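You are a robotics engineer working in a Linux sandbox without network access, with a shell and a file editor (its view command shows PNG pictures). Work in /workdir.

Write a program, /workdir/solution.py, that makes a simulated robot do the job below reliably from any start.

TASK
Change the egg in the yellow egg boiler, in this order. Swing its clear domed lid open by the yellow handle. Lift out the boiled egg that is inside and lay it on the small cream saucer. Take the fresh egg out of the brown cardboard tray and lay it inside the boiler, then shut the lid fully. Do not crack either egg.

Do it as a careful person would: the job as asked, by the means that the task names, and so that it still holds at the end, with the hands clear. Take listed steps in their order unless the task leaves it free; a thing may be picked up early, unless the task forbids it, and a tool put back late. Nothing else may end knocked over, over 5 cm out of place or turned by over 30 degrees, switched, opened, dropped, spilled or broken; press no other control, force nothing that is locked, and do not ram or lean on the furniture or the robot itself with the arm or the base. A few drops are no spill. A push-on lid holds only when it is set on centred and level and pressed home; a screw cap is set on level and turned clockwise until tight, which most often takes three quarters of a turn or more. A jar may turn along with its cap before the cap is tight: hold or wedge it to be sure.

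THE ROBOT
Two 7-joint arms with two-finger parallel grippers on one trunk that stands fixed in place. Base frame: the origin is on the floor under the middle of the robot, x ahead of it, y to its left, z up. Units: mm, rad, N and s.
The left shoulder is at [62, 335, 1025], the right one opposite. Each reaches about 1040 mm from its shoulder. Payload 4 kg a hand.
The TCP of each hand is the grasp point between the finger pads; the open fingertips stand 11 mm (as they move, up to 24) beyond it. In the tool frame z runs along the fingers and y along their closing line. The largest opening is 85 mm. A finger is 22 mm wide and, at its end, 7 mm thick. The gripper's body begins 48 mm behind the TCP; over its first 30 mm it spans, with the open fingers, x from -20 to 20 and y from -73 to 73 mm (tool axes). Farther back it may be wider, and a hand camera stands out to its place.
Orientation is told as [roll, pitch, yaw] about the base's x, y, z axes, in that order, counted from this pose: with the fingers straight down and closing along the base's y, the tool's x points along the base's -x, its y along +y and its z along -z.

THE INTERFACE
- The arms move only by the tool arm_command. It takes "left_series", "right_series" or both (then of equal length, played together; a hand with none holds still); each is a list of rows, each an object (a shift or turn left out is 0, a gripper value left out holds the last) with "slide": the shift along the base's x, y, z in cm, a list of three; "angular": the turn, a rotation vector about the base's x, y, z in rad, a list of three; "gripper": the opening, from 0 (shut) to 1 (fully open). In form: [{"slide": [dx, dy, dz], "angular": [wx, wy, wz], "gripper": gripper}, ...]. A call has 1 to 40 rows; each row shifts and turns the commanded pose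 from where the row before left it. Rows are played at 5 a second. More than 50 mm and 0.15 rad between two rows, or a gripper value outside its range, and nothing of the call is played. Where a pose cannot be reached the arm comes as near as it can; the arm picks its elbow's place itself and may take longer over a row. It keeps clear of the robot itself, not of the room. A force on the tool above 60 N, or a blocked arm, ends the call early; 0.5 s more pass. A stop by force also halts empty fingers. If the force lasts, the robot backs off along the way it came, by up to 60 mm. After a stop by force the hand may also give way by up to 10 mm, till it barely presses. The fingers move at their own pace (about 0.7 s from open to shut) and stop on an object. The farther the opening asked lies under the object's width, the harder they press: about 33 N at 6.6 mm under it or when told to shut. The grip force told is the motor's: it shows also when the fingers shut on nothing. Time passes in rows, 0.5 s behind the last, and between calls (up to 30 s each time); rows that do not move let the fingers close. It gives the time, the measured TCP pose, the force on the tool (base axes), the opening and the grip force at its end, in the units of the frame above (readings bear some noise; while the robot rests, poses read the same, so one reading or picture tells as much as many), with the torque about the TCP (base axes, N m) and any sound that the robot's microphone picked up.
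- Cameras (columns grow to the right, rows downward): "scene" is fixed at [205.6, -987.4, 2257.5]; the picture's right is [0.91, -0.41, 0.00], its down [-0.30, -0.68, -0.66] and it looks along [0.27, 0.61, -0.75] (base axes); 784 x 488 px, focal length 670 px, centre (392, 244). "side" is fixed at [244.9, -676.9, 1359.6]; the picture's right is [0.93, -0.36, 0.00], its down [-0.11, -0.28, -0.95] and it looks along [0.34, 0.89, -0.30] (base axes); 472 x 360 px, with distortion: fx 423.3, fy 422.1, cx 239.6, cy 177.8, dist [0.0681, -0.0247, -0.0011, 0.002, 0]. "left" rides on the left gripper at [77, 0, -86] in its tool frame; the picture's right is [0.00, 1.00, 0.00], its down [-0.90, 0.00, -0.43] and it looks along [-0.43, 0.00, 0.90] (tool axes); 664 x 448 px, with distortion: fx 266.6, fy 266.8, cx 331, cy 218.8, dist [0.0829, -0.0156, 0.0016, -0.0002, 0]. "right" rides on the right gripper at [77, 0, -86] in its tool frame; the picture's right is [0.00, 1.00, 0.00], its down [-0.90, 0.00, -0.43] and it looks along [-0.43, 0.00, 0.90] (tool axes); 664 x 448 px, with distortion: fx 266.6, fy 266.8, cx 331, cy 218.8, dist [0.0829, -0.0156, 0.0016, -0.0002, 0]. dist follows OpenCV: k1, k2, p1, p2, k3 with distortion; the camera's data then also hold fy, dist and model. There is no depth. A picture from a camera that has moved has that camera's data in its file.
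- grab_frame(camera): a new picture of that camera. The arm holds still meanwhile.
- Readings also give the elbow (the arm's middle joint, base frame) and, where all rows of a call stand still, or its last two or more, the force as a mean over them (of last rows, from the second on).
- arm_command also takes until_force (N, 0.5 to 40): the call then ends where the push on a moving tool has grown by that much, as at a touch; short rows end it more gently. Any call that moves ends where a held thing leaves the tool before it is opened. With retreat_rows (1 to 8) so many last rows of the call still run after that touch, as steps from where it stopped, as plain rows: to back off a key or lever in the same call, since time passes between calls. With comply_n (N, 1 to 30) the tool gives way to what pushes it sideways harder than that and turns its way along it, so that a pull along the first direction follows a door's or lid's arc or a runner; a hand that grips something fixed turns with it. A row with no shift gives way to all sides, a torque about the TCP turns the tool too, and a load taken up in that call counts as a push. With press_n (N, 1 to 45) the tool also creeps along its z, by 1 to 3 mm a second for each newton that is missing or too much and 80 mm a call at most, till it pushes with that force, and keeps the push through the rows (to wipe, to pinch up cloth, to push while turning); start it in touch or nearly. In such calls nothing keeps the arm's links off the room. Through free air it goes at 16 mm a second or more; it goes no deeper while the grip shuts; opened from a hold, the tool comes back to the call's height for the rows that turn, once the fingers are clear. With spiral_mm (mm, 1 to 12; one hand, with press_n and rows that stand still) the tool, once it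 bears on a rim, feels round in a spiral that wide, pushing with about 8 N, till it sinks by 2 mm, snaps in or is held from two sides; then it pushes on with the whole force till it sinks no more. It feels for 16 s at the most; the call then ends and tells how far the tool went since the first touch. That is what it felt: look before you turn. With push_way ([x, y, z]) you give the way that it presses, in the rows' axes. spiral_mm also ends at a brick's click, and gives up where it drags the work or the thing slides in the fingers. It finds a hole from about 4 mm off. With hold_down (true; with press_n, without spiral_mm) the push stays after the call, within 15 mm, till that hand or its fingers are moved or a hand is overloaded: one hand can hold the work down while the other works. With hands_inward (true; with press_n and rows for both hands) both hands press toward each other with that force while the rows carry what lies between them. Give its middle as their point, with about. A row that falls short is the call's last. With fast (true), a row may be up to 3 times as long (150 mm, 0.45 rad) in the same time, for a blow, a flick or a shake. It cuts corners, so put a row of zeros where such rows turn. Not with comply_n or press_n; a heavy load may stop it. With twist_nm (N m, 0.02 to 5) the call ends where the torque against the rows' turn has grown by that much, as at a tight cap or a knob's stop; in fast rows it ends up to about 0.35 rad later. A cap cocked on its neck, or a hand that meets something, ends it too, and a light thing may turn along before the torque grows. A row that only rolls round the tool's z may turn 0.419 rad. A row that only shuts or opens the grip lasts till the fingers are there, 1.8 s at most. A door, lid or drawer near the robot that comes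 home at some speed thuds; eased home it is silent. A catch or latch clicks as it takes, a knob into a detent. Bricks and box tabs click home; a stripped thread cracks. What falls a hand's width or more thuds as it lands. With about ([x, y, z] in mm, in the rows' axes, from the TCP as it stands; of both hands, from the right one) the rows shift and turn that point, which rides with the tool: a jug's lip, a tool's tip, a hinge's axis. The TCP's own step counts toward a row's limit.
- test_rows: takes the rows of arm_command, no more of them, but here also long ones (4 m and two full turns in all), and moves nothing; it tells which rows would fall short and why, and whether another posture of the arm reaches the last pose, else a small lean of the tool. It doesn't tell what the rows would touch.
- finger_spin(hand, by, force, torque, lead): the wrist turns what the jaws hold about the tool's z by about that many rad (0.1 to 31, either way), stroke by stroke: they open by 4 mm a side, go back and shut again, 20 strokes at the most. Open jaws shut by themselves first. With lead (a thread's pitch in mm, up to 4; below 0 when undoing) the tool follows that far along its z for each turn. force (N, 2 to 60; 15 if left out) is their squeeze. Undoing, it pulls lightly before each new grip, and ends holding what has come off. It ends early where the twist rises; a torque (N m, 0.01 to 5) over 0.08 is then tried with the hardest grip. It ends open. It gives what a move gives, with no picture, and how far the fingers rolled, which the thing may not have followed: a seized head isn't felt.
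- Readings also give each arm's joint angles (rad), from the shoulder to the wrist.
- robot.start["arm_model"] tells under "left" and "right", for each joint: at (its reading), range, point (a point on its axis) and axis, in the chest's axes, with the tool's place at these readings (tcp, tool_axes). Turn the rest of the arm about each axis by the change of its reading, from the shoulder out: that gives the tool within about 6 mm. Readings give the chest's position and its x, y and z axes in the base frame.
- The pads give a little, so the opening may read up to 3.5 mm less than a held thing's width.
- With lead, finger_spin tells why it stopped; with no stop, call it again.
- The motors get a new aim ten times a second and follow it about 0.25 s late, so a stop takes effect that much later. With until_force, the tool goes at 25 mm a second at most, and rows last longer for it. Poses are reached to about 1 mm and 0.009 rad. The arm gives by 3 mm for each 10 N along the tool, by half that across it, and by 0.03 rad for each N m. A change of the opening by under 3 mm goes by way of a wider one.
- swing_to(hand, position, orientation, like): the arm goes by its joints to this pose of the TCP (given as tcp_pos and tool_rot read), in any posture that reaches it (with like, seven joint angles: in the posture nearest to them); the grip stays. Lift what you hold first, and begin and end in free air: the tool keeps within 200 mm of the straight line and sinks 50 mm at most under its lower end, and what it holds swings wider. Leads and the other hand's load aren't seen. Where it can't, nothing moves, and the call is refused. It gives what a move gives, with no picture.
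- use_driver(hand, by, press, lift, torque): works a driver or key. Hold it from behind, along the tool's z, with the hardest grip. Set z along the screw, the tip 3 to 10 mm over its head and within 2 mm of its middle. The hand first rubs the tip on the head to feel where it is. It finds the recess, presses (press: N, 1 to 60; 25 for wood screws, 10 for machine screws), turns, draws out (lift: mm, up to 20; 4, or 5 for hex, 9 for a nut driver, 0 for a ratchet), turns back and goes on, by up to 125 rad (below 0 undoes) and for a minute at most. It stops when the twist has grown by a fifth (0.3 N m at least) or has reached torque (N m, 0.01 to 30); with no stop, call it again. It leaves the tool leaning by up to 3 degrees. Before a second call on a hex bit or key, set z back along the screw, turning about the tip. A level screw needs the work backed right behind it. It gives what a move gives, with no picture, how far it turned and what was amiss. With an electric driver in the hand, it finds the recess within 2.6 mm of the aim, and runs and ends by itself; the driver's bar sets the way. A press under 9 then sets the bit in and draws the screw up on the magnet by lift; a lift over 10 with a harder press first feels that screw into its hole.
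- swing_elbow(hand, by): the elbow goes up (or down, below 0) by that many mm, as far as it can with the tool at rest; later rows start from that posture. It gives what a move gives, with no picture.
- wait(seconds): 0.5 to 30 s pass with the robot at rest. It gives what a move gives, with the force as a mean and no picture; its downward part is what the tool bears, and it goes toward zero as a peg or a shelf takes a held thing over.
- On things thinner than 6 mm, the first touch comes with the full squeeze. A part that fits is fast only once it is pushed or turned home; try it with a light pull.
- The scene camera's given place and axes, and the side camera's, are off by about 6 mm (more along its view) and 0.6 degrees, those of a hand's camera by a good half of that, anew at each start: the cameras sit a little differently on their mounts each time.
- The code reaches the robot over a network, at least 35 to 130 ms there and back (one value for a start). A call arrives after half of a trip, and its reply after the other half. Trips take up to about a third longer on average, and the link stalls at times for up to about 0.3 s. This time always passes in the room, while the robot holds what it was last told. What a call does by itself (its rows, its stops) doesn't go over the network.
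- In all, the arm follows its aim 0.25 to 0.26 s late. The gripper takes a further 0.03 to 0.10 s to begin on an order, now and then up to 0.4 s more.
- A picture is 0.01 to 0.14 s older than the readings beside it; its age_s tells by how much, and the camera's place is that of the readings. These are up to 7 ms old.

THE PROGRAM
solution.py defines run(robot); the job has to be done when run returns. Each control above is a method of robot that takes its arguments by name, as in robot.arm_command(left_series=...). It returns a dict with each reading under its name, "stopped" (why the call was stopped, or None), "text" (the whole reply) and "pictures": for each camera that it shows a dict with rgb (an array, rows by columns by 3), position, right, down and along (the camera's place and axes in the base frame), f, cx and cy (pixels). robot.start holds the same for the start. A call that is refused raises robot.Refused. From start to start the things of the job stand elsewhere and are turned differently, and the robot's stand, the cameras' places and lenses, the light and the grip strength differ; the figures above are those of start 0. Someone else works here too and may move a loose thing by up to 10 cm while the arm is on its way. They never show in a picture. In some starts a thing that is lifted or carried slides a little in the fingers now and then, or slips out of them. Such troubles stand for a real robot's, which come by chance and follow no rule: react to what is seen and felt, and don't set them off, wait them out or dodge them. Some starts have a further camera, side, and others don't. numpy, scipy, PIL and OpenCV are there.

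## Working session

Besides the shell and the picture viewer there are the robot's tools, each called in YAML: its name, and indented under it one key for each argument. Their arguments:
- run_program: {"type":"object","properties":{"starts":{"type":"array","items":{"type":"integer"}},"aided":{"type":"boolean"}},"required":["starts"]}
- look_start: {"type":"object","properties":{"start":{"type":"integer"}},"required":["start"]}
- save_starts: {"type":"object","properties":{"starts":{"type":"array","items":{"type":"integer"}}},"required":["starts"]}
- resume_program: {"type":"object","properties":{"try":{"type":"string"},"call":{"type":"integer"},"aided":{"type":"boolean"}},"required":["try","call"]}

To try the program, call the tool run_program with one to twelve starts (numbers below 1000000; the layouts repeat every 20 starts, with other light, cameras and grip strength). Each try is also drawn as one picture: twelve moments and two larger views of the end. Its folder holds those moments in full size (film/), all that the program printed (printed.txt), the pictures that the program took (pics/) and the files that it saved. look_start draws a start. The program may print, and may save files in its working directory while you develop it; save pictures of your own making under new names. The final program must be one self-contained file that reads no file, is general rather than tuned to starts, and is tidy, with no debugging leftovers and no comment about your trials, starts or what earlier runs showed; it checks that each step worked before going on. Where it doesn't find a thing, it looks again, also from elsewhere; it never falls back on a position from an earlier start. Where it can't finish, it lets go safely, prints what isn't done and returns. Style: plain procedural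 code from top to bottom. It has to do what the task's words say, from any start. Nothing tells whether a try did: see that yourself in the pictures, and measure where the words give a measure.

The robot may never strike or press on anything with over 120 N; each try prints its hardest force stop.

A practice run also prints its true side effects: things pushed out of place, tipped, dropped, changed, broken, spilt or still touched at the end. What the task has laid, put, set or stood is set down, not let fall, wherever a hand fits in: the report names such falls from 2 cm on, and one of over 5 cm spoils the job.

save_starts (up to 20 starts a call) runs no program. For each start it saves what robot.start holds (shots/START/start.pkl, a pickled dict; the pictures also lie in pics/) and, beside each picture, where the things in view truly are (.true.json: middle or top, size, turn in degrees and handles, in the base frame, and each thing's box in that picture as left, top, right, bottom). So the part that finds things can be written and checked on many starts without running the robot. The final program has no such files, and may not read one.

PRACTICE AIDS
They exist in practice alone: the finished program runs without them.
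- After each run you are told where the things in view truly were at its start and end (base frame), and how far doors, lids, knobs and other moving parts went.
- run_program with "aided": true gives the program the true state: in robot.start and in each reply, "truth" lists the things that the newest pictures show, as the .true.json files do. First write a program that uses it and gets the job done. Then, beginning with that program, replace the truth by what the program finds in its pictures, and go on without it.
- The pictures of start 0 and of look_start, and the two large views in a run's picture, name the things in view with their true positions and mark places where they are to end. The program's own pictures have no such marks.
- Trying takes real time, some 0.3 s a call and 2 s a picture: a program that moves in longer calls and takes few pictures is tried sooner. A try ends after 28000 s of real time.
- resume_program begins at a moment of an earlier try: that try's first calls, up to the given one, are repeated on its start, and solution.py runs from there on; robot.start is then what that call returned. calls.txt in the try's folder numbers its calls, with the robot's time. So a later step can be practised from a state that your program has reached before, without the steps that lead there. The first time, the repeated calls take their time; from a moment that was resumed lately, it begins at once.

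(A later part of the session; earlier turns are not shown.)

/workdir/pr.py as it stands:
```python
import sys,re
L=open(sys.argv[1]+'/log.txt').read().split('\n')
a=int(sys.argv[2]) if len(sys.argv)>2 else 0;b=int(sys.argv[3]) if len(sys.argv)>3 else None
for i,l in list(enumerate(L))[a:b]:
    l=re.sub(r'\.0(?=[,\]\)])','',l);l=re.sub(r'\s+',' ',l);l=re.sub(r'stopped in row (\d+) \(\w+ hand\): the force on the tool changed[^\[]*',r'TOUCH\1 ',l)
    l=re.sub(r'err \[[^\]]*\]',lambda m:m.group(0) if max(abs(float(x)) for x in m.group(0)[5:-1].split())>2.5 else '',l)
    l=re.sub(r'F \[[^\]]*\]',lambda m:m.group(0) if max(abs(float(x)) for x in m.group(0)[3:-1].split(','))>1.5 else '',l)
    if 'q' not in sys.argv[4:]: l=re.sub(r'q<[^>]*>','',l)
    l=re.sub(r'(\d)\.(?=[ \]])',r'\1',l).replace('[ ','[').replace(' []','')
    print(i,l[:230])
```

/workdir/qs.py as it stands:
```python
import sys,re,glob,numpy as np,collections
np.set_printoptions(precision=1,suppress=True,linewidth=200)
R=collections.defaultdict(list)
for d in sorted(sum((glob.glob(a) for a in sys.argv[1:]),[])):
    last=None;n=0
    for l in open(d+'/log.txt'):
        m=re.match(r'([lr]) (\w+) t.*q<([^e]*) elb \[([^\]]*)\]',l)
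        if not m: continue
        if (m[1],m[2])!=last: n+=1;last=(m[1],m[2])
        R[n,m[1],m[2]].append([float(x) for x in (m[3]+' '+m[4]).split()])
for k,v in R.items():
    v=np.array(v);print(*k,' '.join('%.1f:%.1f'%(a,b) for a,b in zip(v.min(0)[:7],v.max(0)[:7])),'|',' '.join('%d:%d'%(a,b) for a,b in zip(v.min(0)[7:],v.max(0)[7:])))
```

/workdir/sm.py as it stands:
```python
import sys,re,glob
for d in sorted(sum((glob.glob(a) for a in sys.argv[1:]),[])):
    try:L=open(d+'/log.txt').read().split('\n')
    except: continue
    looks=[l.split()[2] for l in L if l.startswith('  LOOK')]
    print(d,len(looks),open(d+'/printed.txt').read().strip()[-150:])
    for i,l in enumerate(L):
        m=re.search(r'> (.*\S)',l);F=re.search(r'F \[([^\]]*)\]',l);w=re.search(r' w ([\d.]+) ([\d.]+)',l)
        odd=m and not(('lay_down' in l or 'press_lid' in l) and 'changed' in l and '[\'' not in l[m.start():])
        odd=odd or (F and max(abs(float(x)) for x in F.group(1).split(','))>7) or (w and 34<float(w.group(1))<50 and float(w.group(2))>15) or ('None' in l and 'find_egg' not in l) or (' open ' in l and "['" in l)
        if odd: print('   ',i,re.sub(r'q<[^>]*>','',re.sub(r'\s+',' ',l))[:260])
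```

run_program:
  starts: [35,36,37,38]
  aided: true

```text
start 35: the program ran to its end; ended at 219 s after 113 calls; force stops 0; side effects: none; picture: runs/020_start35/film.png
truly, at the start (base frame, mm): egg boiler lid middle [683.0, -10.0, 1058.0], turned to 22.7 degrees (shut 0.0, open 100.0); egg middle [715.0, -8.0, 984.0], turned 85.0 degrees; saucer top [401.0, 91.0, 905.0], turned -174.0 degrees; egg middle [389.0, -92.0, 924.0], turned -20.0 degrees; egg boiler top [660.0, -10.0, 945.0], turned -90.0 degrees; saucer middle [401.0, 91.0, 911.0], turned -174.0 degrees; egg tray middle [420.0, -130.0, 915.0], turned 90.0 degrees; pressure cooker lid middle [659.0, 310.0, 1105.0], turned to -0.0 degrees (shut 0.0, open 98.0); milk jug middle [429.0, -380.0, 968.0], turned -180.0 degrees; pressure cooker switch middle [513.0, 310.0, 935.0], turned to -0.0 degrees (shut 0.0, open 40.0); egg boiler switch middle [549.0, -10.0, 915.0], turned to -0.0 degrees (shut 0.0, open 40.0); pressure cooker lock middle [690.0, 310.0, 1136.0], turned to 0.0 degrees (shut 0.0, open 90.0); frother jug middle [650.0, -268.0, 1000.0], turned -120.0 degrees; milk frother switch middle [569.0, -272.0, 915.0], turned to -0.0 degrees (shut 0.0, open 40.0); egg boiler middle [659.0, -10.0, 938.0], turned -90.0 degrees; pressure cooker middle [659.0, 310.0, 995.0], turned -90.0 degrees
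truly, at the end (base frame, mm): egg boiler lid middle [661.0, -9.0, 1025.0], turned to -0.0 degrees (shut 0.0, open 100.0); egg middle [398.0, 95.0, 924.0], turned -80.0 degrees; saucer top [401.0, 91.0, 905.0], turned -174.0 degrees; egg middle [662.0, -7.0, 981.0], turned -13.0 degrees; egg boiler top [662.0, -9.0, 945.0], turned -88.0 degrees; milk jug middle [429.0, -380.0, 968.0], turned -180.0 degrees; rice cup middle [420.0, 510.0, 948.0], turned 90.0 degrees; pressure cooker switch middle [513.0, 310.0, 935.0], turned to -0.0 degrees (shut 0.0, open 40.0); pressure cooker lid middle [659.0, 310.0, 1105.0], turned to -0.0 degrees (shut 0.0, open 98.0); pressure cooker lock middle [690.0, 310.0, 1136.0], turned to 0.0 degrees (shut 0.0, open 90.0); egg tray middle [420.0, -130.0, 915.0], turned 90.0 degrees; milk frother switch middle [569.0, -272.0, 915.0], turned to -0.0 degrees (shut 0.0, open 40.0); saucer middle [401.0, 91.0, 911.0], turned -174.0 degrees; frother jug middle [650.0, -268.0, 1000.0], turned -120.0 degrees; pressure cooker middle [659.0, 310.0, 995.0], turned -90.0 degrees
truly, parts that move: egg boiler lid turns from 0 (shut) to 100 (open) degrees: 22.7 at the start, -0 to 88.7 on the way, -0 at the end; pressure cooker lid turns from 0 (shut) to 98 (open) degrees: -0 at the start, -0 to -0 on the way, -0 at the end; pressure cooker switch turns from 0 (shut) to 40 (open) degrees: -0 at the start, -0 to -0 on the way, -0 at the end; egg boiler switch turns from 0 (shut) to 40 (open) degrees: -0 at the start, -0 to -0 on the way, -0 at the end; pressure cooker lock turns from 0 (shut) to 90 (open) degrees: 0 at the start, 0 to 0 on the way, 0 at the end; milk frother switch turns from 0 (shut) to 40 (open) degrees: -0 at the start, -0 to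 -0 on the way, -0 at the end; egg boiler socket switch turns from 0 (shut) to 40 (open) degrees: 40 at the start, 40 to 40 on the way, 40 at the end; milk frother socket switch turns from 0 (shut) to 40 (open) degrees: 40 at the start, 40 to 40 on the way, 40 at the end
The egg is changed and the lid is shut.

start 36: the program ran to its end; ended at 240 s after 118 calls; force stops 0; side effects: none; picture: runs/020_start36/film.png
truly, at the start (base frame, mm): egg boiler lid middle [733.0, -10.0, 1058.0], turned to 22.7 degrees (shut 0.0, open 100.0); egg middle [765.0, -9.0, 984.0], turned 85.0 degrees; saucer top [459.0, 264.0, 905.0], turned 95.0 degrees; egg middle [439.0, -93.0, 924.0], turned -20.0 degrees; egg boiler top [710.0, -10.0, 945.0], turned -90.0 degrees; egg tray middle [470.0, -130.0, 915.0], turned 90.0 degrees; saucer middle [459.0, 264.0, 911.0], turned 95.0 degrees; milk jug middle [479.0, -380.0, 968.0], turned -180.0 degrees; pressure cooker switch middle [563.0, 310.0, 935.0], turned to -0.0 degrees (shut 0.0, open 40.0); pressure cooker lid middle [709.0, 310.0, 1105.0], turned to -0.0 degrees (shut 0.0, open 98.0); egg boiler switch middle [599.0, -10.0, 915.0], turned to -0.0 degrees (shut 0.0, open 40.0); pressure cooker lock middle [740.0, 310.0, 1136.0], turned to 0.0 degrees (shut 0.0, open 90.0); milk frother switch middle [619.0, -272.0, 915.0], turned to -0.0 degrees (shut 0.0, open 40.0); frother jug middle [700.0, -268.0, 1000.0], turned -120.0 degrees
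truly, at the end (base frame, mm): egg boiler lid middle [709.0, -9.0, 1025.0], turned to -0.0 degrees (shut 0.0, open 100.0); egg middle [452.0, 266.0, 924.0], turned -80.0 degrees; saucer top [459.0, 264.0, 905.0], turned 94.0 degrees; egg middle [711.0, -8.0, 981.0], turned -14.0 degrees; egg boiler top [710.0, -9.0, 945.0], turned -90.0 degrees; milk jug middle [479.0, -380.0, 968.0], turned -180.0 degrees; saucer middle [459.0, 264.0, 911.0], turned 94.0 degrees; rice cup middle [470.0, 510.0, 948.0], turned 90.0 degrees; pressure cooker switch middle [563.0, 310.0, 935.0], turned to -0.0 degrees (shut 0.0, open 40.0); pressure cooker lid middle [709.0, 310.0, 1105.0], turned to -0.0 degrees (shut 0.0, open 98.0); egg tray middle [470.0, -130.0, 915.0], turned 90.0 degrees; pressure cooker lock middle [740.0, 310.0, 1136.0], turned to 0.0 degrees (shut 0.0, open 90.0); milk frother switch middle [619.0, -272.0, 915.0], turned to -0.0 degrees (shut 0.0, open 40.0)
truly, parts that move: egg boiler lid turns from 0 (shut) to 100 (open) degrees: 22.7 at the start, -0 to 87.6 on the way, -0 at the end; pressure cooker switch turns from 0 (shut) to 40 (open) degrees: -0 at the start, -0 to -0 on the way, -0 at the end; pressure cooker lid turns from 0 (shut) to 98 (open) degrees: -0 at the start, -0 to -0 on the way, -0 at the end; egg boiler switch turns from 0 (shut) to 40 (open) degrees: -0 at the start, -0 to -0 on the way, -0 at the end; pressure cooker lock turns from 0 (shut) to 90 (open) degrees: 0 at the start, 0 to 0 on the way, 0 at the end; milk frother switch turns from 0 (shut) to 40 (open) degrees: -0 at the start, -0 to -0 on the way, -0 at the end; egg boiler socket switch turns from 0 (shut) to 40 (open) degrees: 40 at the start, 40 to 40 on the way,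 40 at the end; milk frother socket switch turns from 0 (shut) to 40 (open) degrees: 40 at the start, 40 to 40 on the way, 40 at the end
The egg is changed and the lid is shut.

start 37: the program ran to its end; ended at 242 s after 117 calls; force stops 0; side effects: none; picture: runs/020_start37/film.png
truly, at the start (base frame, mm): egg boiler lid middle [683.0, -10.0, 1058.0], turned to 22.7 degrees (shut 0.0, open 100.0); egg middle [715.0, -9.0, 984.0], turned 85.0 degrees; saucer top [406.0, 71.0, 905.0], turned 70.0 degrees; egg middle [389.0, -93.0, 924.0], turned -20.0 degrees; egg boiler top [660.0, -10.0, 945.0], turned -90.0 degrees; saucer middle [406.0, 71.0, 911.0], turned 70.0 degrees; egg tray middle [420.0, -130.0, 915.0], turned 90.0 degrees; milk jug middle [429.0, -380.0, 968.0], turned -180.0 degrees; pressure cooker lid middle [659.0, 310.0, 1105.0], turned to -0.0 degrees (shut 0.0, open 98.0); pressure cooker switch middle [513.0, 310.0, 935.0], turned to -0.0 degrees (shut 0.0, open 40.0); egg boiler switch middle [549.0, -10.0, 915.0], turned to -0.0 degrees (shut 0.0, open 40.0); pressure cooker lock middle [690.0, 310.0, 1136.0], turned to 0.0 degrees (shut 0.0, open 90.0); frother jug middle [650.0, -268.0, 1000.0], turned -120.0 degrees; milk frother switch middle [569.0, -272.0, 915.0], turned to -0.0 degrees (shut 0.0, open 40.0); egg boiler middle [659.0, -10.0, 938.0], turned -90.0 degrees; pressure cooker middle [659.0, 310.0, 995.0], turned -90.0 degrees
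truly, at the end (base frame, mm): egg boiler lid middle [658.0, -9.0, 1025.0], turned to -0.0 degrees (shut 0.0, open 100.0); egg middle [406.0, 80.0, 924.0], turned -110.0 degrees; saucer top [406.0, 71.0, 905.0], turned 70.0 degrees; egg middle [659.0, -7.0, 981.0], turned -15.0 degrees; egg boiler top [659.0, -9.0, 945.0], turned -93.0 degrees; milk jug middle [429.0, -380.0, 968.0], turned -180.0 degrees; rice cup middle [420.0, 510.0, 948.0], turned 90.0 degrees; pressure cooker switch middle [513.0, 310.0, 935.0], turned to -0.0 degrees (shut 0.0, open 40.0); pressure cooker lid middle [659.0, 310.0, 1105.0], turned to -0.0 degrees (shut 0.0, open 98.0); pressure cooker lock middle [690.0, 310.0, 1136.0], turned to 0.0 degrees (shut 0.0, open 90.0); egg tray middle [421.0, -130.0, 915.0], turned 90.0 degrees; milk frother switch middle [569.0, -272.0, 915.0], turned to -0.0 degrees (shut 0.0, open 40.0); frother jug middle [650.0, -268.0, 1000.0], turned -120.0 degrees; pressure cooker middle [659.0, 310.0, 995.0], turned -90.0 degrees; saucer middle [406.0, 71.0, 911.0], turned 70.0 degrees
truly, parts that move: egg boiler lid turns from 0 (shut) to 100 (open) degrees: 22.7 at the start, -0 to 89.1 on the way, -0 at the end; pressure cooker lid turns from 0 (shut) to 98 (open) degrees: -0 at the start, -0 to -0 on the way, -0 at the end; pressure cooker switch turns from 0 (shut) to 40 (open) degrees: -0 at the start, -0 to -0 on the way, -0 at the end; egg boiler switch turns from 0 (shut) to 40 (open) degrees: -0 at the start, -0 to -0 on the way, -0 at the end; pressure cooker lock turns from 0 (shut) to 90 (open) degrees: 0 at the start, 0 to 0 on the way, 0 at the end; milk frother switch turns from 0 (shut) to 40 (open) degrees: -0 at the start, -0 to -0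 on the way, -0 at the end; egg boiler socket switch turns from 0 (shut) to 40 (open) degrees: 40 at the start, 40 to 40 on the way, 40 at the end; milk frother socket switch turns from 0 (shut) to 40 (open) degrees: 40 at the start, 40 to 40 on the way, 40 at the end
The egg is changed and the lid is shut.

start 38: the program ran to its end; ended at 219 s after 110 calls; force stops 0; side effects: none; picture: runs/020_start38/film.png
truly, at the start (base frame, mm): egg boiler lid middle [683.0, -10.0, 1058.0], turned to 22.7 degrees (shut 0.0, open 100.0); egg middle [715.0, -8.0, 984.0], turned 85.0 degrees; saucer top [404.0, 277.0, 905.0], turned -43.0 degrees; egg middle [389.0, -92.0, 924.0], turned -20.0 degrees; egg boiler top [660.0, -10.0, 945.0], turned -90.0 degrees; egg tray middle [420.0, -130.0, 915.0], turned 90.0 degrees; saucer middle [404.0, 277.0, 911.0], turned -43.0 degrees; pressure cooker switch middle [513.0, 310.0, 935.0], turned to -0.0 degrees (shut 0.0, open 40.0); pressure cooker lid middle [659.0, 310.0, 1105.0], turned to -0.0 degrees (shut 0.0, open 98.0); egg boiler switch middle [549.0, -10.0, 915.0], turned to -0.0 degrees (shut 0.0, open 40.0); pressure cooker lock middle [690.0, 310.0, 1136.0], turned to 0.0 degrees (shut 0.0, open 90.0); milk jug middle [429.0, -380.0, 968.0], turned -180.0 degrees; frother jug middle [650.0, -268.0, 1000.0], turned -120.0 degrees; milk frother switch middle [569.0, -272.0, 915.0], turned to -0.0 degrees (shut 0.0, open 40.0); egg boiler middle [659.0, -10.0, 938.0], turned -90.0 degrees; pressure cooker middle [659.0, 310.0, 995.0], turned -90.0 degrees
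truly, at the end (base frame, mm): egg boiler lid middle [661.0, -9.0, 1025.0], turned to -0.0 degrees (shut 0.0, open 100.0); egg middle [397.0, 278.0, 924.0], turned -80.0 degrees; saucer top [404.0, 277.0, 905.0], turned -43.0 degrees; egg middle [662.0, -8.0, 981.0], turned -12.0 degrees; egg boiler top [662.0, -9.0, 945.0], turned -90.0 degrees; milk jug middle [429.0, -380.0, 968.0], turned -180.0 degrees; saucer middle [404.0, 277.0, 911.0], turned -43.0 degrees; rice cup middle [420.0, 510.0, 948.0], turned 90.0 degrees; pressure cooker switch middle [513.0, 310.0, 935.0], turned to -0.0 degrees (shut 0.0, open 40.0); pressure cooker lid middle [659.0, 310.0, 1105.0], turned to -0.0 degrees (shut 0.0, open 98.0); pressure cooker lock middle [690.0, 310.0, 1136.0], turned to 0.0 degrees (shut 0.0, open 90.0); egg tray middle [420.0, -130.0, 915.0], turned 90.0 degrees; milk frother switch middle [569.0, -272.0, 915.0], turned to -0.0 degrees (shut 0.0, open 40.0); frother jug middle [650.0, -268.0, 1000.0], turned -120.0 degrees; pressure cooker middle [659.0, 310.0, 995.0], turned -90.0 degrees; coffee grinder switch middle [639.0, -556.0, 1045.0], turned to -0.0 degrees (shut 0.0, open 40.0)
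truly, parts that move: egg boiler lid turns from 0 (shut) to 100 (open) degrees: 22.7 at the start, -0 to 88.8 on the way, -0 at the end; pressure cooker switch turns from 0 (shut) to 40 (open) degrees: -0 at the start, -0 to -0 on the way, -0 at the end; pressure cooker lid turns from 0 (shut) to 98 (open) degrees: -0 at the start, -0 to -0 on the way, -0 at the end; egg boiler switch turns from 0 (shut) to 40 (open) degrees: -0 at the start, -0 to -0 on the way, -0 at the end; pressure cooker lock turns from 0 (shut) to 90 (open) degrees: 0 at the start, 0 to 0 on the way, 0 at the end; milk frother switch turns from 0 (shut) to 40 (open) degrees: -0 at the start, -0 to -0 on the way, -0 at the end; egg boiler socket switch turns from 0 (shut) to 40 (open) degrees: 40 at the start, 40 to 40 on the way, 40 at the end; milk frother socket switch turns from 0 (shut) to 40 (open) degrees: 40 at the start, 40 to 40 on the way, 40 at the end
The egg is changed and the lid is shut.
```

```bash
cd /workdir; python sm.py 'runs/020*'; python qs.py 'runs/020*'
```

```text
runs/020_start35 25 The egg is changed and the lid is shut.
runs/020_start36 25 The egg is changed and the lid is shut.
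    131 r swing_from_side t183 [ 887. -48. 1104.] err [-0.4 -4.1 1.9] F [-0.3, -0.4, 0.1] w 27.6 0.0  stopped in row 7 (right hand): the force on the tool changed by as much as was asked; the commanded pose now lies on the row's line, as far along as t 
runs/020_start37 25 The egg is changed and the lid is shut.
    130 r swing_from_side t182 [ 844. -28. 1095.] err [-0.5 -5.6 0.9] F [-0.2, 0.0, 0.6] w 28.0 0.2  stopped in row 8 (right hand): the force on the tool changed by as much as was asked; the commanded pose now lies on the row's line, as far along as t 
runs/020_start38 23 The egg is changed and the lid is shut.
    134 r swing_from_side t195 [ 635. -40. 1070.] err [ 0.2 0.2 -0.1] F [1.1, 0.3, 0.2] w 18.3 0.3  ['heard: thud']
1 l turn_camera_up 0.5:0.7 0.0:0.2 -0.1:0.1 1.1:1.2 -0.0:-0.0 1.9:1.9 0.1:0.2 | 76:120 284:324 1438:1445
2 l park 0.3:0.5 -0.3:-0.2 0.2:0.4 1.5:1.5 0.1:0.1 1.7:1.7 -0.1:-0.1 | -32:-25 358:387 1434:1435
3 l parked 0.3:0.5 -0.3:-0.2 0.2:0.4 1.5:1.5 0.1:0.1 1.7:1.7 -0.1:-0.1 | -32:-25 358:387 1434:1435
4 r turn_camera_up 0.6:0.8 0.1:0.2 0.0:0.2 1.0:1.2 -0.0:-0.0 1.9:1.9 0.1:0.1 | 97:123 -312:-276 1436:1444
5 r open_lid 1.0:1.1 0.1:0.1 0.0:0.1 1.5:1.5 0.6:0.6 1.2:1.2 -1.1:-1.1 | 85:88 -297:-289 1441:1446
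6 r view_boiler 1.0:1.2 0.2:0.3 0.1:0.3 1.6:1.6 0.9:1.0 0.8:0.9 -1.4:-1.3 | 103:130 -253:-228 1426:1434
7 r swing_from_front 0.5:1.1 0.4:0.8 -0.2:0.4 0.6:1.7 0.5:1.3 0.5:1.3 -1.7:-0.6 | 129:338 -212:-151 1310:1420
8 r view_boiler 1.0:1.2 0.2:0.3 0.1:0.3 1.6:1.6 0.9:1.0 0.8:0.9 -1.4:-1.3 | 104:128 -250:-230 1426:1435
9 r swing_from_side -0.4:0.3 0.1:1.4 -1.1:-0.1 0.0:1.6 -0.8:0.2 0.6:1.4 -0.2:0.9 | 100:468 -474:-324 1124:1444
10 r view_boiler 1.0:1.2 0.2:0.3 0.2:0.3 1.5:1.7 0.9:1.0 0.8:0.9 -1.4:-1.3 | 97:132 -253:-228 1425:1438
11 r park 0.7:1.1 -0.3:-0.3 0.5:0.6 1.5:1.5 0.2:0.3 1.7:1.8 -0.4:-0.2 | -22:-2 -456:-411 1420:1430
12 r parked 0.7:1.1 -0.3:-0.3 0.5:0.6 1.5:1.5 0.2:0.3 1.7:1.8 -0.4:-0.2 | -22:-2 -456:-411 1420:1430
13 l move_boiled_egg 0.4:0.6 -0.1:-0.1 -0.3:-0.1 1.8:1.8 0.3:0.3 1.1:1.1 -0.7:-0.7 | 23:27 351:362 1443:1444
14 l view_boiler 0.7:0.9 0.3:0.4 -0.3:-0.1 1.5:1.6 1.0:1.1 0.9:1.0 -1.5:-1.5 | 140:178 240:263 1421:1431
15 l pick_from_rack 0.6:0.8 0.6:0.6 -0.1:0.0 1.5:1.7 1.4:1.5 0.6:0.7 -1.9:-1.8 | 218:263 168:189 1364:1380
16 l grip_egg 0.6:0.8 0.6:0.8 -0.1:0.1 1.4:1.6 1.4:1.5 0.6:0.7 -1.9:-1.8 | 231:302 146:184 1328:1371
17 l pick_from_rack 0.4:0.8 0.5:0.7 -0.6:0.0 1.4:1.5 0.9:1.4 0.6:1.0 -1.8:-0.8 | 231:288 166:249 1344:1400
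18 l lay_on_saucer -0.4:0.1 0.0:0.3 -1.1:-1.0 2.1:2.3 0.9:1.1 0.7:0.9 1.3:1.5 | 63:195 326:380 1425:1443
19 l lay_down -0.4:0.2 -0.0:0.4 -1.1:-0.9 2.1:2.4 0.8:1.3 0.7:0.9 1.1:1.5 | 50:224 308:382 1411:1446
20 l withdraw -0.8:0.1 -0.1:0.2 -1.1:-0.6 1.5:1.7 -0.0:0.4 1.2:1.4 0.6:1.5 | 14:154 313:367 1434:1444
21 l park -1.3:-0.5 -0.3:-0.2 -0.7:-0.3 1.4:1.5 -0.3:-0.1 1.7:1.8 0.2:0.5 | -27:14 196:288 1418:1436
22 l parked 0.4:0.4 -0.2:-0.2 0.3:0.3 1.5:1.5 0.1:0.1 1.7:1.7 -0.1:-0.1 | -31:-28 368:371 1433:1437
23 l move_boiled_egg 0.5:0.5 -0.1:-0.1 -0.2:-0.2 1.8:1.8 0.3:0.3 1.1:1.1 -0.7:-0.7 | 19:26 354:356 1442:1445
24 l park 0.4:0.4 -0.2:-0.2 0.3:0.3 1.5:1.5 0.1:0.1 1.7:1.7 -0.1:-0.1 | -33:-26 366:370 1432:1436
25 l parked 0.4:0.4 -0.2:-0.2 0.3:0.3 1.5:1.5 0.1:0.1 1.7:1.7 -0.1:-0.1 | -33:-26 366:370 1432:1436
26 r view_boiler 1.0:1.2 0.2:0.3 0.2:0.3 1.5:1.7 0.9:1.0 0.8:0.9 -1.4:-1.3 | 103:136 -257:-230 1426:1438
27 r move_fresh_egg 0.8:1.1 -0.1:-0.1 0.1:0.3 1.8:1.8 0.3:0.4 1.1:1.2 -0.8:-0.8 | 27:43 -374:-370 1442:1444
28 r pick_from_above 0.7:0.9 0.3:0.4 0.2:0.4 1.5:1.7 -0.1:-0.1 1.2:1.2 1.0:1.0 | 136:182 -246:-235 1416:1428
29 r grip_egg 0.5:0.7 0.6:0.7 0.1:0.4 1.2:1.5 -0.4:-0.2 1.4:1.6 1.2:1.2 | 245:296 -214:-184 1352:1380
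30 r draw_from_wall 0.4:0.6 0.6:0.7 0.1:0.4 1.1:1.4 -0.4:-0.2 1.5:1.7 1.2:1.3 | 264:317 -223:-191 1340:1370
31 r pick_from_above 0.6:0.8 0.3:0.4 0.2:0.4 1.5:1.7 -0.1:-0.1 1.2:1.2 1.1:1.1 | 146:194 -252:-237 1416:1430
32 r grip_egg 0.6:0.9 0.3:0.5 0.2:0.5 1.6:1.8 -0.2:-0.1 1.0:1.2 1.1:1.2 | 154:217 -244:-218 1401:1422
33 r pick_from_above 0.6:0.9 0.3:0.4 0.2:0.4 1.6:1.7 -0.2:-0.1 1.1:1.1 1.1:1.1 | 160:203 -240:-224 1409:1423
34 r lay_on_rack 0.6:1.0 0.4:0.8 0.2:0.5 0.7:1.4 -0.2:0.1 1.1:1.4 1.0:1.2 | 169:321 -196:-142 1308:1406
35 r lay_down 0.6:0.7 0.7:0.9 0.2:0.4 0.5:1.0 -0.2:-0.0 1.2:1.5 1.1:1.2 | 283:344 -159:-138 1286:1334
36 r withdraw 0.7:0.9 0.5:0.6 0.2:0.5 0.8:1.1 -0.1:0.1 1.4:1.5 1.0:1.0 | 182:240 -192:-173 1376:1398
37 r park 0.6:0.9 -0.3:-0.3 0.4:0.6 1.5:1.5 0.1:0.2 1.7:1.8 -0.3:-0.1 | -25:-13 -430:-394 1427:1433
38 r parked 0.6:0.9 -0.3:-0.3 0.4:0.6 1.5:1.5 0.1:0.2 1.7:1.8 -0.3:-0.1 | -25:-13 -430:-394 1427:1433
39 r view_boiler 0.9:1.1 0.2:0.3 0.0:0.2 1.5:1.7 1.0:1.0 0.8:0.9 -1.5:-1.4 | 111:145 -258:-236 1428:1438
40 r swing_from_side -0.7:0.1 0.1:1.4 -1.3:-0.3 0.0:1.6 -0.7:0.3 0.5:1.4 -0.2:1.6 | 106:471 -559:-330 1114:1444
41 r view_boiler 1.0:1.1 0.2:0.3 0.1:0.2 1.6:1.7 0.9:1.0 0.8:0.9 -1.5:-1.3 | 106:136 -258:-230 1427:1437
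42 r press_lid 0.6:0.6 0.5:0.5 -0.2:-0.2 1.1:1.2 0.5:0.6 1.0:1.1 -0.9:-0.8 | 227:231 -229:-223 1395:1400
43 r view_boiler 1.0:1.3 0.2:0.3 0.1:0.6 1.6:1.7 0.7:1.0 0.7:0.9 -1.5:-1.2 | 98:115 -255:-206 1424:1437
44 r park 0.8:0.8 -0.3:-0.3 0.5:0.5 1.5:1.5 0.2:0.2 1.7:1.7 -0.2:-0.2 | -20:-20 -422:-419 1427:1427
45 r parked 0.8:0.8 -0.3:-0.3 0.5:0.5 1.5:1.5 0.2:0.2 1.7:1.7 -0.2:-0.2 | -20:-20 -422:-419 1427:1427
42 r swing_from_side -0.6:0.3 0.1:1.4 -1.2:-0.1 0.0:1.6 -0.9:0.1 0.6:1.4 -0.2:1.9 | 108:469 -548:-319 1117:1442
44 r press_lid 0.7:0.8 0.5:0.6 0.1:0.2 0.9:1.2 0.2:0.4 1.0:1.1 -0.9:-0.6 | 205:244 -197:-178 1371:1396
45 r view_boiler 1.3:1.4 0.3:0.3 0.5:0.6 1.6:1.6 0.7:0.8 0.7:0.9 -1.4:-1.2 | 91:104 -214:-197 1421:1429
46 r park 1.3:1.3 -0.4:-0.4 0.7:0.7 1.5:1.5 0.4:0.4 1.8:1.8 -0.5:-0.5 | 15:24 -494:-488 1410:1414
47 r parked 0.8:0.8 -0.3:-0.3 0.5:0.5 1.5:1.5 0.2:0.2 1.7:1.7 -0.3:-0.2 | -22:-20 -426:-423 1428:1429
```

View /workdir/runs/020_start37/film.png

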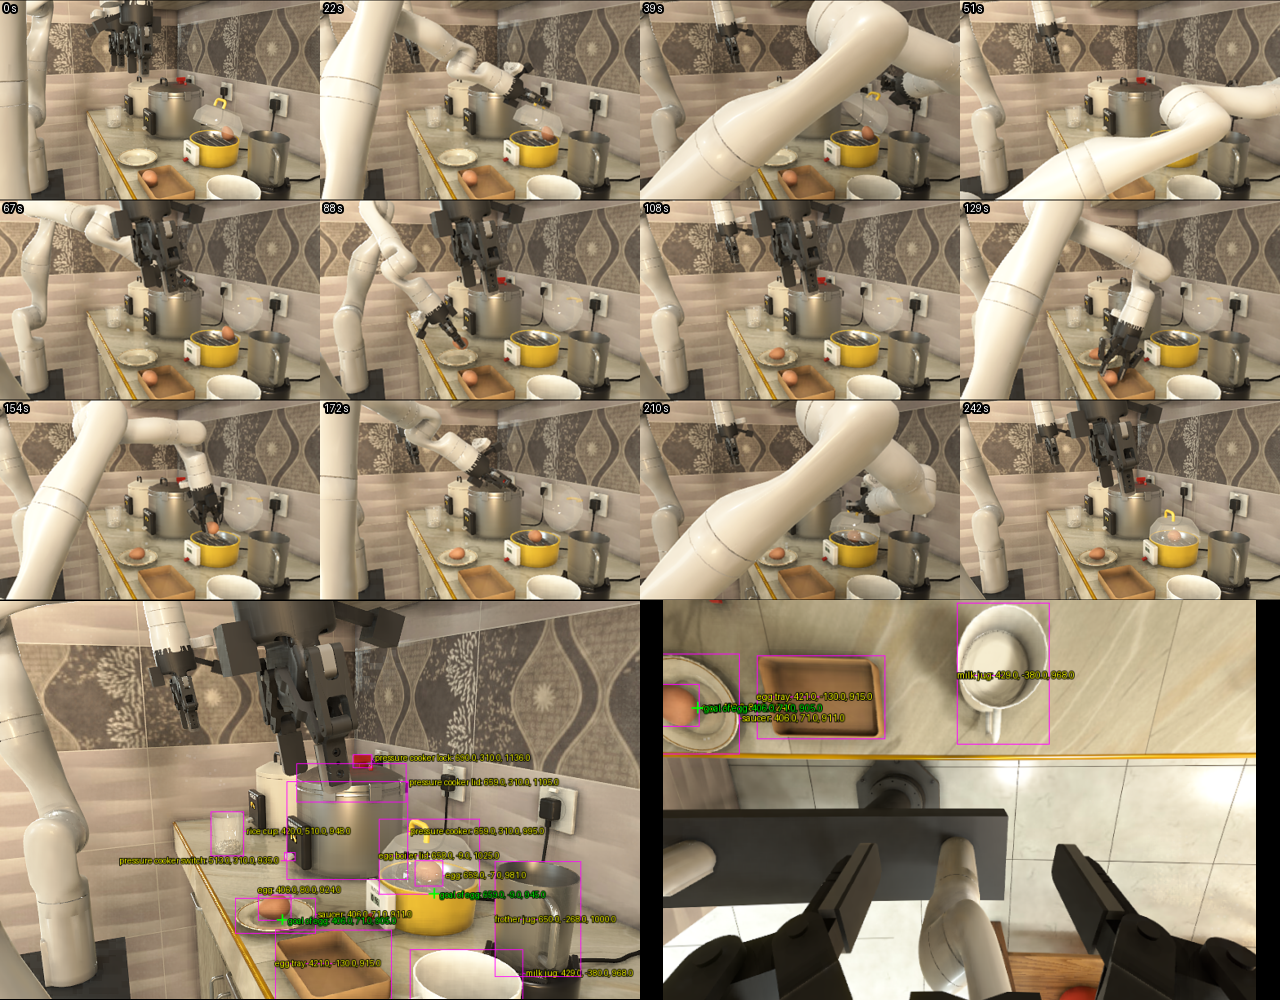

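```bash
cd /workdir; python pr.py runs/020_start36 120 160 q; echo; python pr.py runs/020_start37 120 150 q; echo; python pr.py runs/020_start35 122 140 q;  echo; python pr.py runs/020_start35 14 30 q
```

```text
120 r withdraw t168 [578 -8 1120]   w 55.8 0.2 q<0.7 0.6 0.2 0.8 0.1 1.5 1.0 elb [240 -179 1376] > 
121 r park t171 [322 -341 1230]   w 85.3 0.0 q<0.6 -0.3 0.4 1.5 0.1 1.7 -0.1 elb [-25 -394 1433] > 
122 r parked t171 [322 -341 1230] q<0.6 -0.3 0.4 1.5 0.1 1.7 -0.1 elb [-25 -394 1433] > 
123 r view_boiler t174 [593 -8 1162] err [-0.1 -0.4 -2.7]  w 85.3 0.2 q<0.9 0.3 0.1 1.5 1.0 0.8 -1.4 elb [145 -236 1428] > 
124  LOOK 18 view_boiler [(87.5, 711, -10)] [[452, 266, 924], [711, -8, 981]] [[459, 264]] [[470, -130]]
125  find_pot [711.4 -9.6] [0.72, 1]
126  fit_boiler [711.5 -9.6] -0.0 89.0 [1, 1]
127  find_egg [711.2 -9 982.1] [0.6 -10 -0 ] [1, 1]
128 r swing_from_side t180 [893 -102 1116]   w 27.6 0.1 q<-0.1 1.3 -0.9 0.1 -0.3 1.2 -0.2 elb [468 -375 1129] > 
129  LOOK 19 swing_from_side [(87.5, 711, -10)] [[452, 266, 924], [711, -8, 981]] [[459, 264]]
130  fit_boiler [708.2 -9.9] 0.0 87.5 [0.75, 0]
131 r swing_from_side t183 [887 -48 1104] err [-0.4 -4.1 1.9]  w 27.6 0.0 q<-0.1 1.3 -0.9 0.2 -0.3 1.1 -0.1 elb [464 -365 1133] > TOUCH7 
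132 r swing_from_side t185 [886 -101 1120]   w 27.6 0.0 q<-0.1 1.3 -0.9 0.1 -0.3 1.3 -0.1 elb [467 -372 1126] > 
133 r swing_from_side t188 [661 -120 1209]   w 85.2 0.0 q<-0.1 0.2 -0.5 1.4 0.3 0.6 -0.2 elb [158 -347 1436] > 
134 r view_boiler t191 [595 -11 1165]   w 85.2 0.1 q<1.0 0.3 0.2 1.6 0.9 0.8 -1.3 elb [136 -230 1427] > 
135  LOOK 20 view_boiler [(86.3, 711, -8)] [[452, 266, 924], [711, -7, 981]] [[459, 264]] [[470, -130]]
136  find_pot [711.6 -8.9] [0.71, 1]
137  fit_boiler [711.7 -8.9] 0.7 88.4 [1, 1]
138 r swing_from_side t196 [891 -96 1116] err [-2.1 2.7 -0.7]  w 27.7 0.1 q<-0.1 1.3 -0.8 0.0 -0.4 1.3 -0.2 elb [467 -363 1122] > 
139  LOOK 21 swing_from_side [(86.3, 711, -8)] [[452, 266, 924], [711, -7, 981]] [[459, 264]]
140  fit_boiler [708.6 -9.1] 0.5 86.1 [0.73, 0]
141 r swing_from_side t199 [888 -43 1105] err [3.5 -1.5 0.9]  w 27.7 0.0 q<-0.0 1.3 -0.9 0.1 -0.4 1.2 -0.1 elb [469 -343 1126] > 
142  LOOK 22 swing_from_side [(86.3, 711, -8)] [[452, 266, 924], [711, -7, 981]] [[459, 264]]
143 r open 18.0  w 17.6 0.0 
144 r swing_from_side t214 [684 -40 1072]  F [2.1, -0.8, 1.6] w 18.0 1.4 q<-0.5 1.0 -1.2 1.4 -0.2 0.6 1.4 elb [366 -516 1241] > 
145 r open 22.0  w 22.1 0.2 
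146 r swing_from_side t218 [669 -94 1095]   w 22.0 0.0 q<-0.6 1.0 -1.2 1.4 -0.2 0.7 1.4 elb [337 -548 1258] > 
147 r swing_from_side t221 [663 -118 1210]   w 85.3 0.1 q<0.2 0.2 -0.2 1.4 0.1 0.6 -0.0 elb [153 -319 1435] > 
148 r view_boiler t223 [596 -13 1164]   w 85.3 0.1 q<1.3 0.3 0.6 1.6 0.7 0.7 -1.2 elb [105 -206 1424] > 
149  LOOK 23 view_boiler [(-0, 710, -9)] [[452, 266, 924], [711, -8, 981]] [[459, 264]] [[470, -130]]
150  find_pot [709.5 -9.6] [0.75, 1]
151  fit_boiler [709.6 -9.5] -0.5 0.5 [0.98, 1]
152 r press_lid t225 [681 -8 1131]   w 0.0 28.4 q<0.7 0.6 0.2 0.9 0.2 1.1 -0.7 elb [242 -180 1374] > 
153 r press_lid t229 [679 -8 1098] err [-1.7 1 8 ]  w 0.0 28.4 q<0.7 0.6 0.2 1.1 0.3 1.0 -0.7 elb [236 -178 1375] > TOUCH14 
154 r press_lid t230 [681 -9 1140]   w 0.0 28.4 q<0.7 0.6 0.2 0.9 0.2 1.1 -0.6 elb [244 -179 1371] > 
155 r open 85.0  w 85.1 0.2 
156 r view_boiler t234 [594 -8 1166]   w 85.1 0.1 q<1.3 0.3 0.6 1.6 0.7 0.7 -1.2 elb [104 -197 1421] > 
157  LOOK 24 view_boiler [(-0, 710, -9)] [[452, 266, 924], [711, -8, 981]] [[459, 264]] [[470, -130]]
158  find_pot [709.9 -10 ] [0.75, 1]
159  fit_boiler [710 -9.9] -0.3 0.5 [1, 1]

120 r park t169 [320 -340 1231]   w 85.4 0.0 q<0.9 -0.3 0.6 1.5 0.2 1.8 -0.3 elb [-14 -430 1427] > 
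121 r parked t169 [320 -340 1231] q<0.9 -0.3 0.6 1.5 0.2 1.8 -0.3 elb [-14 -430 1427] > 
122 r view_boiler t172 [548 -10 1162]   w 85.4 0.1 q<1.1 0.2 0.2 1.7 1.0 0.8 -1.4 elb [111 -251 1435] > 
123  LOOK 18 view_boiler [(89.1, 662, -7)] [[406, 80, 924], [662, -7, 981]] [[406, 71]] [[421, -130]]
124  find_pot [663.6 -8.3] [0.69, 1]
125  fit_boiler [663.7 -8.3] 1.1 90.8 [0.92, 1]
126  find_egg [663.7 -7.5 982 ] [0.3 9.1 -4.2] [1, 1]
127 r swing_from_side t178 [852 -96 1114] err [-0.5 0.4 2.7]  w 28.0 0.0 q<-0.1 1.3 -0.6 0.1 -0.7 1.4 -0.1 elb [464 -378 1136] > 
128  LOOK 19 swing_from_side [(89.1, 662, -7)] [[406, 80, 924], [662, -7, 981]]
129  fit_boiler [653.2 -7.9] 5.8 92.1 [0.73, 0]
130 r swing_from_side t182 [844 -28 1095] err [-0.5 -5.6 0.9]  w 28.0 0.2 q<-0.0 1.3 -0.6 0.2 -0.7 1.3 -0.1 elb [466 -356 1139] > TOUCH8 
131 r swing_from_side t184 [848 -76 1106] err [-2.4 4.9 -2.6]  w 28.0 0.0 q<-0.1 1.4 -0.6 0.0 -0.7 1.4 -0.2 elb [471 -358 1114] > 
132 r swing_from_side t187 [615 -118 1209]   w 85.2 0.0 q<0.1 0.1 -0.3 1.6 0.1 0.6 -0.0 elb [111 -336 1444] > 
133 r view_boiler t190 [549 -10 1167]   w 85.2 0.1 q<1.1 0.2 0.2 1.6 1.0 0.8 -1.4 elb [106 -248 1436] > 
134  LOOK 20 view_boiler [(87.4, 662, -5)] [[406, 80, 924], [663, -7, 981]] [[406, 71]] [[421, -130]]
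135  find_pot [663.6 -7.7] [0.7, 1]
136  fit_boiler [663.6 -7.9] 1.5 89.9 [0.98, 1]
137 r swing_from_side t196 [850 -95 1111]   w 28.0 0.1 q<-0.1 1.4 -0.5 0.0 -0.8 1.4 -0.2 elb [468 -366 1117] > 
138  LOOK 21 swing_from_side [(87.4, 662, -5)] [[406, 80, 924], [663, -7, 981]]
139  fit_boiler [653.6 -7.6] 6.2 90.1 [0.71, 0]
140 r swing_from_side t200 [841 -22 1098]   w 28.0 0.2 q<-0.0 1.3 -0.4 0.2 -0.9 1.3 -0.1 elb [463 -342 1138] > 
141  LOOK 22 swing_from_side [(85.3, 662, -5)] [[406, 80, 924], [663, -7, 981]]
142 r open 18.0 F [1.9, 0.8, 3.8] w 18.2 0.8 
143 r swing_from_side t215 [632 -40 1067] err [1 0.2 -3.1] F [2.7, -0.6, 1.8] w 18.1 0.9 q<-0.4 0.8 -0.8 1.5 -0.8 0.8 1.9 elb [336 -463 1315] > 
144 r open 22.0 F [0.7, -0.5, 2.6] w 22.1 0.0 
145 r swing_from_side t218 [621 -94 1093]   w 22.1 0.1 q<-0.5 0.8 -0.8 1.5 -0.8 1.0 1.8 elb [304 -485 1331] > 
146 r swing_from_side t222 [617 -120 1209]   w 85.1 0.2 q<0.3 0.1 -0.1 1.6 -0.0 0.6 0.0 elb [108 -322 1442] > 
147 r view_boiler t225 [548 -11 1164]   w 85.1 0.0 q<1.2 0.2 0.4 1.7 0.9 0.8 -1.4 elb [98 -241 1437] > 
148  LOOK 23 view_boiler [(-0, 659, -14)] [[406, 80, 924], [659, -7, 981]] [[406, 71]] [[421, -130]]
149  find_pot [659.3 -9 ] [0.62, 0.92]

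122 r open 48.1  w 48.7 0.0 
123 r open 57.1  w 57.5 0.1 
124 r lay_down t163 [658 -10 1039]   w 57.5 0.0 q<0.7 0.7 0.3 0.8 -0.0 1.3 1.1 elb [292 -159 1333] > 
125 r withdraw t165 [531 -11 1119]   w 57.5 0.1 q<0.8 0.5 0.3 1.0 0.0 1.4 1.0 elb [196 -192 1398] > 
126 r park t169 [320 -340 1230]   w 85.2 0.1 q<0.7 -0.3 0.5 1.5 0.2 1.7 -0.2 elb [-24 -414 1428] > 
127 r parked t169 [320 -340 1230] q<0.7 -0.3 0.5 1.5 0.2 1.7 -0.2 elb [-24 -414 1428] > 
128 r view_boiler t172 [546 -12 1164]   w 85.2 0.0 q<0.9 0.2 0.0 1.7 1.0 0.9 -1.4 elb [114 -258 1438] > 
129  LOOK 20 view_boiler [(88.7, 662, -7)] [[398, 95, 924], [661, -8, 981]] [[401, 91]] [[420, -130]]
130  find_pot [662.7 -8.9] [0.68, 1]
131  fit_boiler [662.7 -8.9] 1.2 91.5 [0.98, 1]
132  find_egg [662 -9.2 982.1] [2.6 -8.7 -4.2] [1, 1]
133 r swing_from_side t178 [854 -97 1111]   w 27.6 0.1 q<-0.1 1.3 -0.7 0.1 -0.6 1.4 -0.2 elb [464 -375 1127] > 
134  LOOK 21 swing_from_side [(88.7, 662, -7)] [[398, 95, 924], [661, -8, 981]]
135  fit_boiler [660.8 -9.2] 0.7 88.4 [0.75, 0]
136 r swing_from_side t181 [842 -41 1100]   w 27.6 0.1 q<-0.1 1.2 -0.8 0.4 -0.6 1.2 -0.0 elb [456 -386 1166] > 
137  LOOK 22 swing_from_side [(88.7, 662, -7)] [[398, 95, 924], [661, -8, 981]]
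138 r open 18.0  w 17.3 0.0 
139 r swing_from_side t196 [636 -41 1070]  F [3, 0.2, 1.8] w 18.0 1.1 q<-0.6 1.0 -1.2 1.5 -0.3 0.5 1.5 elb [341 -530 1266] > 

14  fit_boiler [660.1 -9.8] 1.1 22.7 [0.9, 0.82]
15 r swing_from_front t22 [675 -9 1101]   w 85.1 0.1 q<0.9 0.5 0.3 1.6 1.3 0.5 -1.7 elb [184 -176 1399] > 
16 r open 54.0 F [-0.8, -3.1, -0.1] w 59.4 16.1 
17 r swing_from_front t27 [732 -8 1123]  F [-1.3, -1.6, 0.8] w 59.4 16.4 q<0.5 0.7 -0.2 0.8 0.5 1.1 -0.7 elb [295 -206 1351] > 
18 r open 75.0  w 75.6 0.0 
19 r swing_from_front t30 [695 -9 1170]   w 75.6 0.1 q<0.5 0.6 -0.2 0.8 0.5 1.2 -0.7 elb [263 -212 1370] > 
20 r open 85.0  w 85.0 0.0 
21 r view_boiler t33 [546 -10 1166]   w 85.0 0.1 q<1.1 0.2 0.1 1.6 1.0 0.9 -1.4 elb [112 -250 1433] > 
22  LOOK 3 view_boiler [(46.3, 662, -7)] [[716, -7, 984], [389, -92, 924]] [[401, 91]] [[420, -130]]
23  find_pot [662.9 -8.8] [0.57, 0.83]
24  fit_boiler [662.9 -9 ] 1.0 45.5 [0.98, 0.85]
25 r swing_from_side t38 [725 -93 1148]   w 28.4 0.1 q<-0.4 0.9 -0.8 1.1 -0.7 1.0 0.8 elb [354 -471 1293] > 
26  LOOK 4 swing_from_side [(46.3, 662, -7)] [[716, -7, 984], [389, -92, 924]]
27  fit_boiler [660.9 -9.2] 1.5 46.3 [0.9, 0.52]
28 r swing_from_side t42 [741 -38 1130]   w 28.4 0.1 q<-0.3 0.9 -0.8 1.0 -0.7 0.9 0.8 elb [379 -441 1278] > 
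29  LOOK 5 swing_from_side [(46.3, 662, -7)] [[716, -7, 984], [389, -92, 924]]
```

```bash
cd /workdir; cat lg.py | head -60; ls runs/*/log.pk2
```

```text
import pickle,cv2,glob,numpy as np
def logs(pat='runs/01[2-9]*',tags=None):
    out=[]
    for d in sorted(glob.glob(pat)):
        L=[]
        try:
            if glob.glob(d+'/log.pkl'): L=pickle.load(open(d+'/log.pkl','rb'))
            else:
                f=open(d+'/log.pk2','rb')
                while 1: L.append(pickle.load(f))
        except: pass
        for i,p in enumerate(L):
            p['run']=d.split('/')[-1];p['i']=i
            if tags is None or p['tag'] in tags: out.append(p)
    return out
def img(p):
    if 'rgb' not in p:p['rgb']=cv2.imdecode(p['png'],1)
    return p['rgb']
def sheet(ims,cols,sc=1,names=None,fn='tmp/a.png'):
    ims=[cv2.resize(np.ascontiguousarray(i[:,:,::-1]) if i.ndim==3 else cv2.cvtColor(i,8),None,fx=sc,fy=sc,interpolation=cv2.INTER_AREA if sc<1 else cv2.INTER_CUBIC) for i in ims]
    for k,i in enumerate(ims):
        if names:cv2.putText(i,names[k],(3,13),0,0.45,(0,0,255),1)
    H=max(i.shape[0] for i in ims);W=max(i.shape[1] for i in ims)
    ims=[cv2.copyMakeBorder(i,0,H-i.shape[0],0,W-i.shape[1],0) for i in ims]
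    while len(ims)%cols: ims.append(ims[0]*0)
    cv2.imwrite(fn,np.vstack([np.hstack(ims[i:i+cols]) for i in range(0,len(ims),cols)]))
def show(P,cols,sc=1): sheet([img(p) for p in P],cols,sc,[p['run'][4:]+' '+str(p['i'])+p['tag'] for p in P])
runs/016_start21/log.pk2
runs/017_start22/log.pk2
runs/017_start23/log.pk2
runs/017_start25/log.pk2
runs/017_start26/log.pk2
runs/017_start29/log.pk2
runs/017_start30/log.pk2
runs/018_start31/log.pk2
runs/018_start32/log.pk2
runs/019_start33/log.pk2
runs/019_start34/log.pk2
runs/020_start35/log.pk2
runs/020_start36/log.pk2
runs/020_start37/log.pk2
runs/020_start38/log.pk2
```

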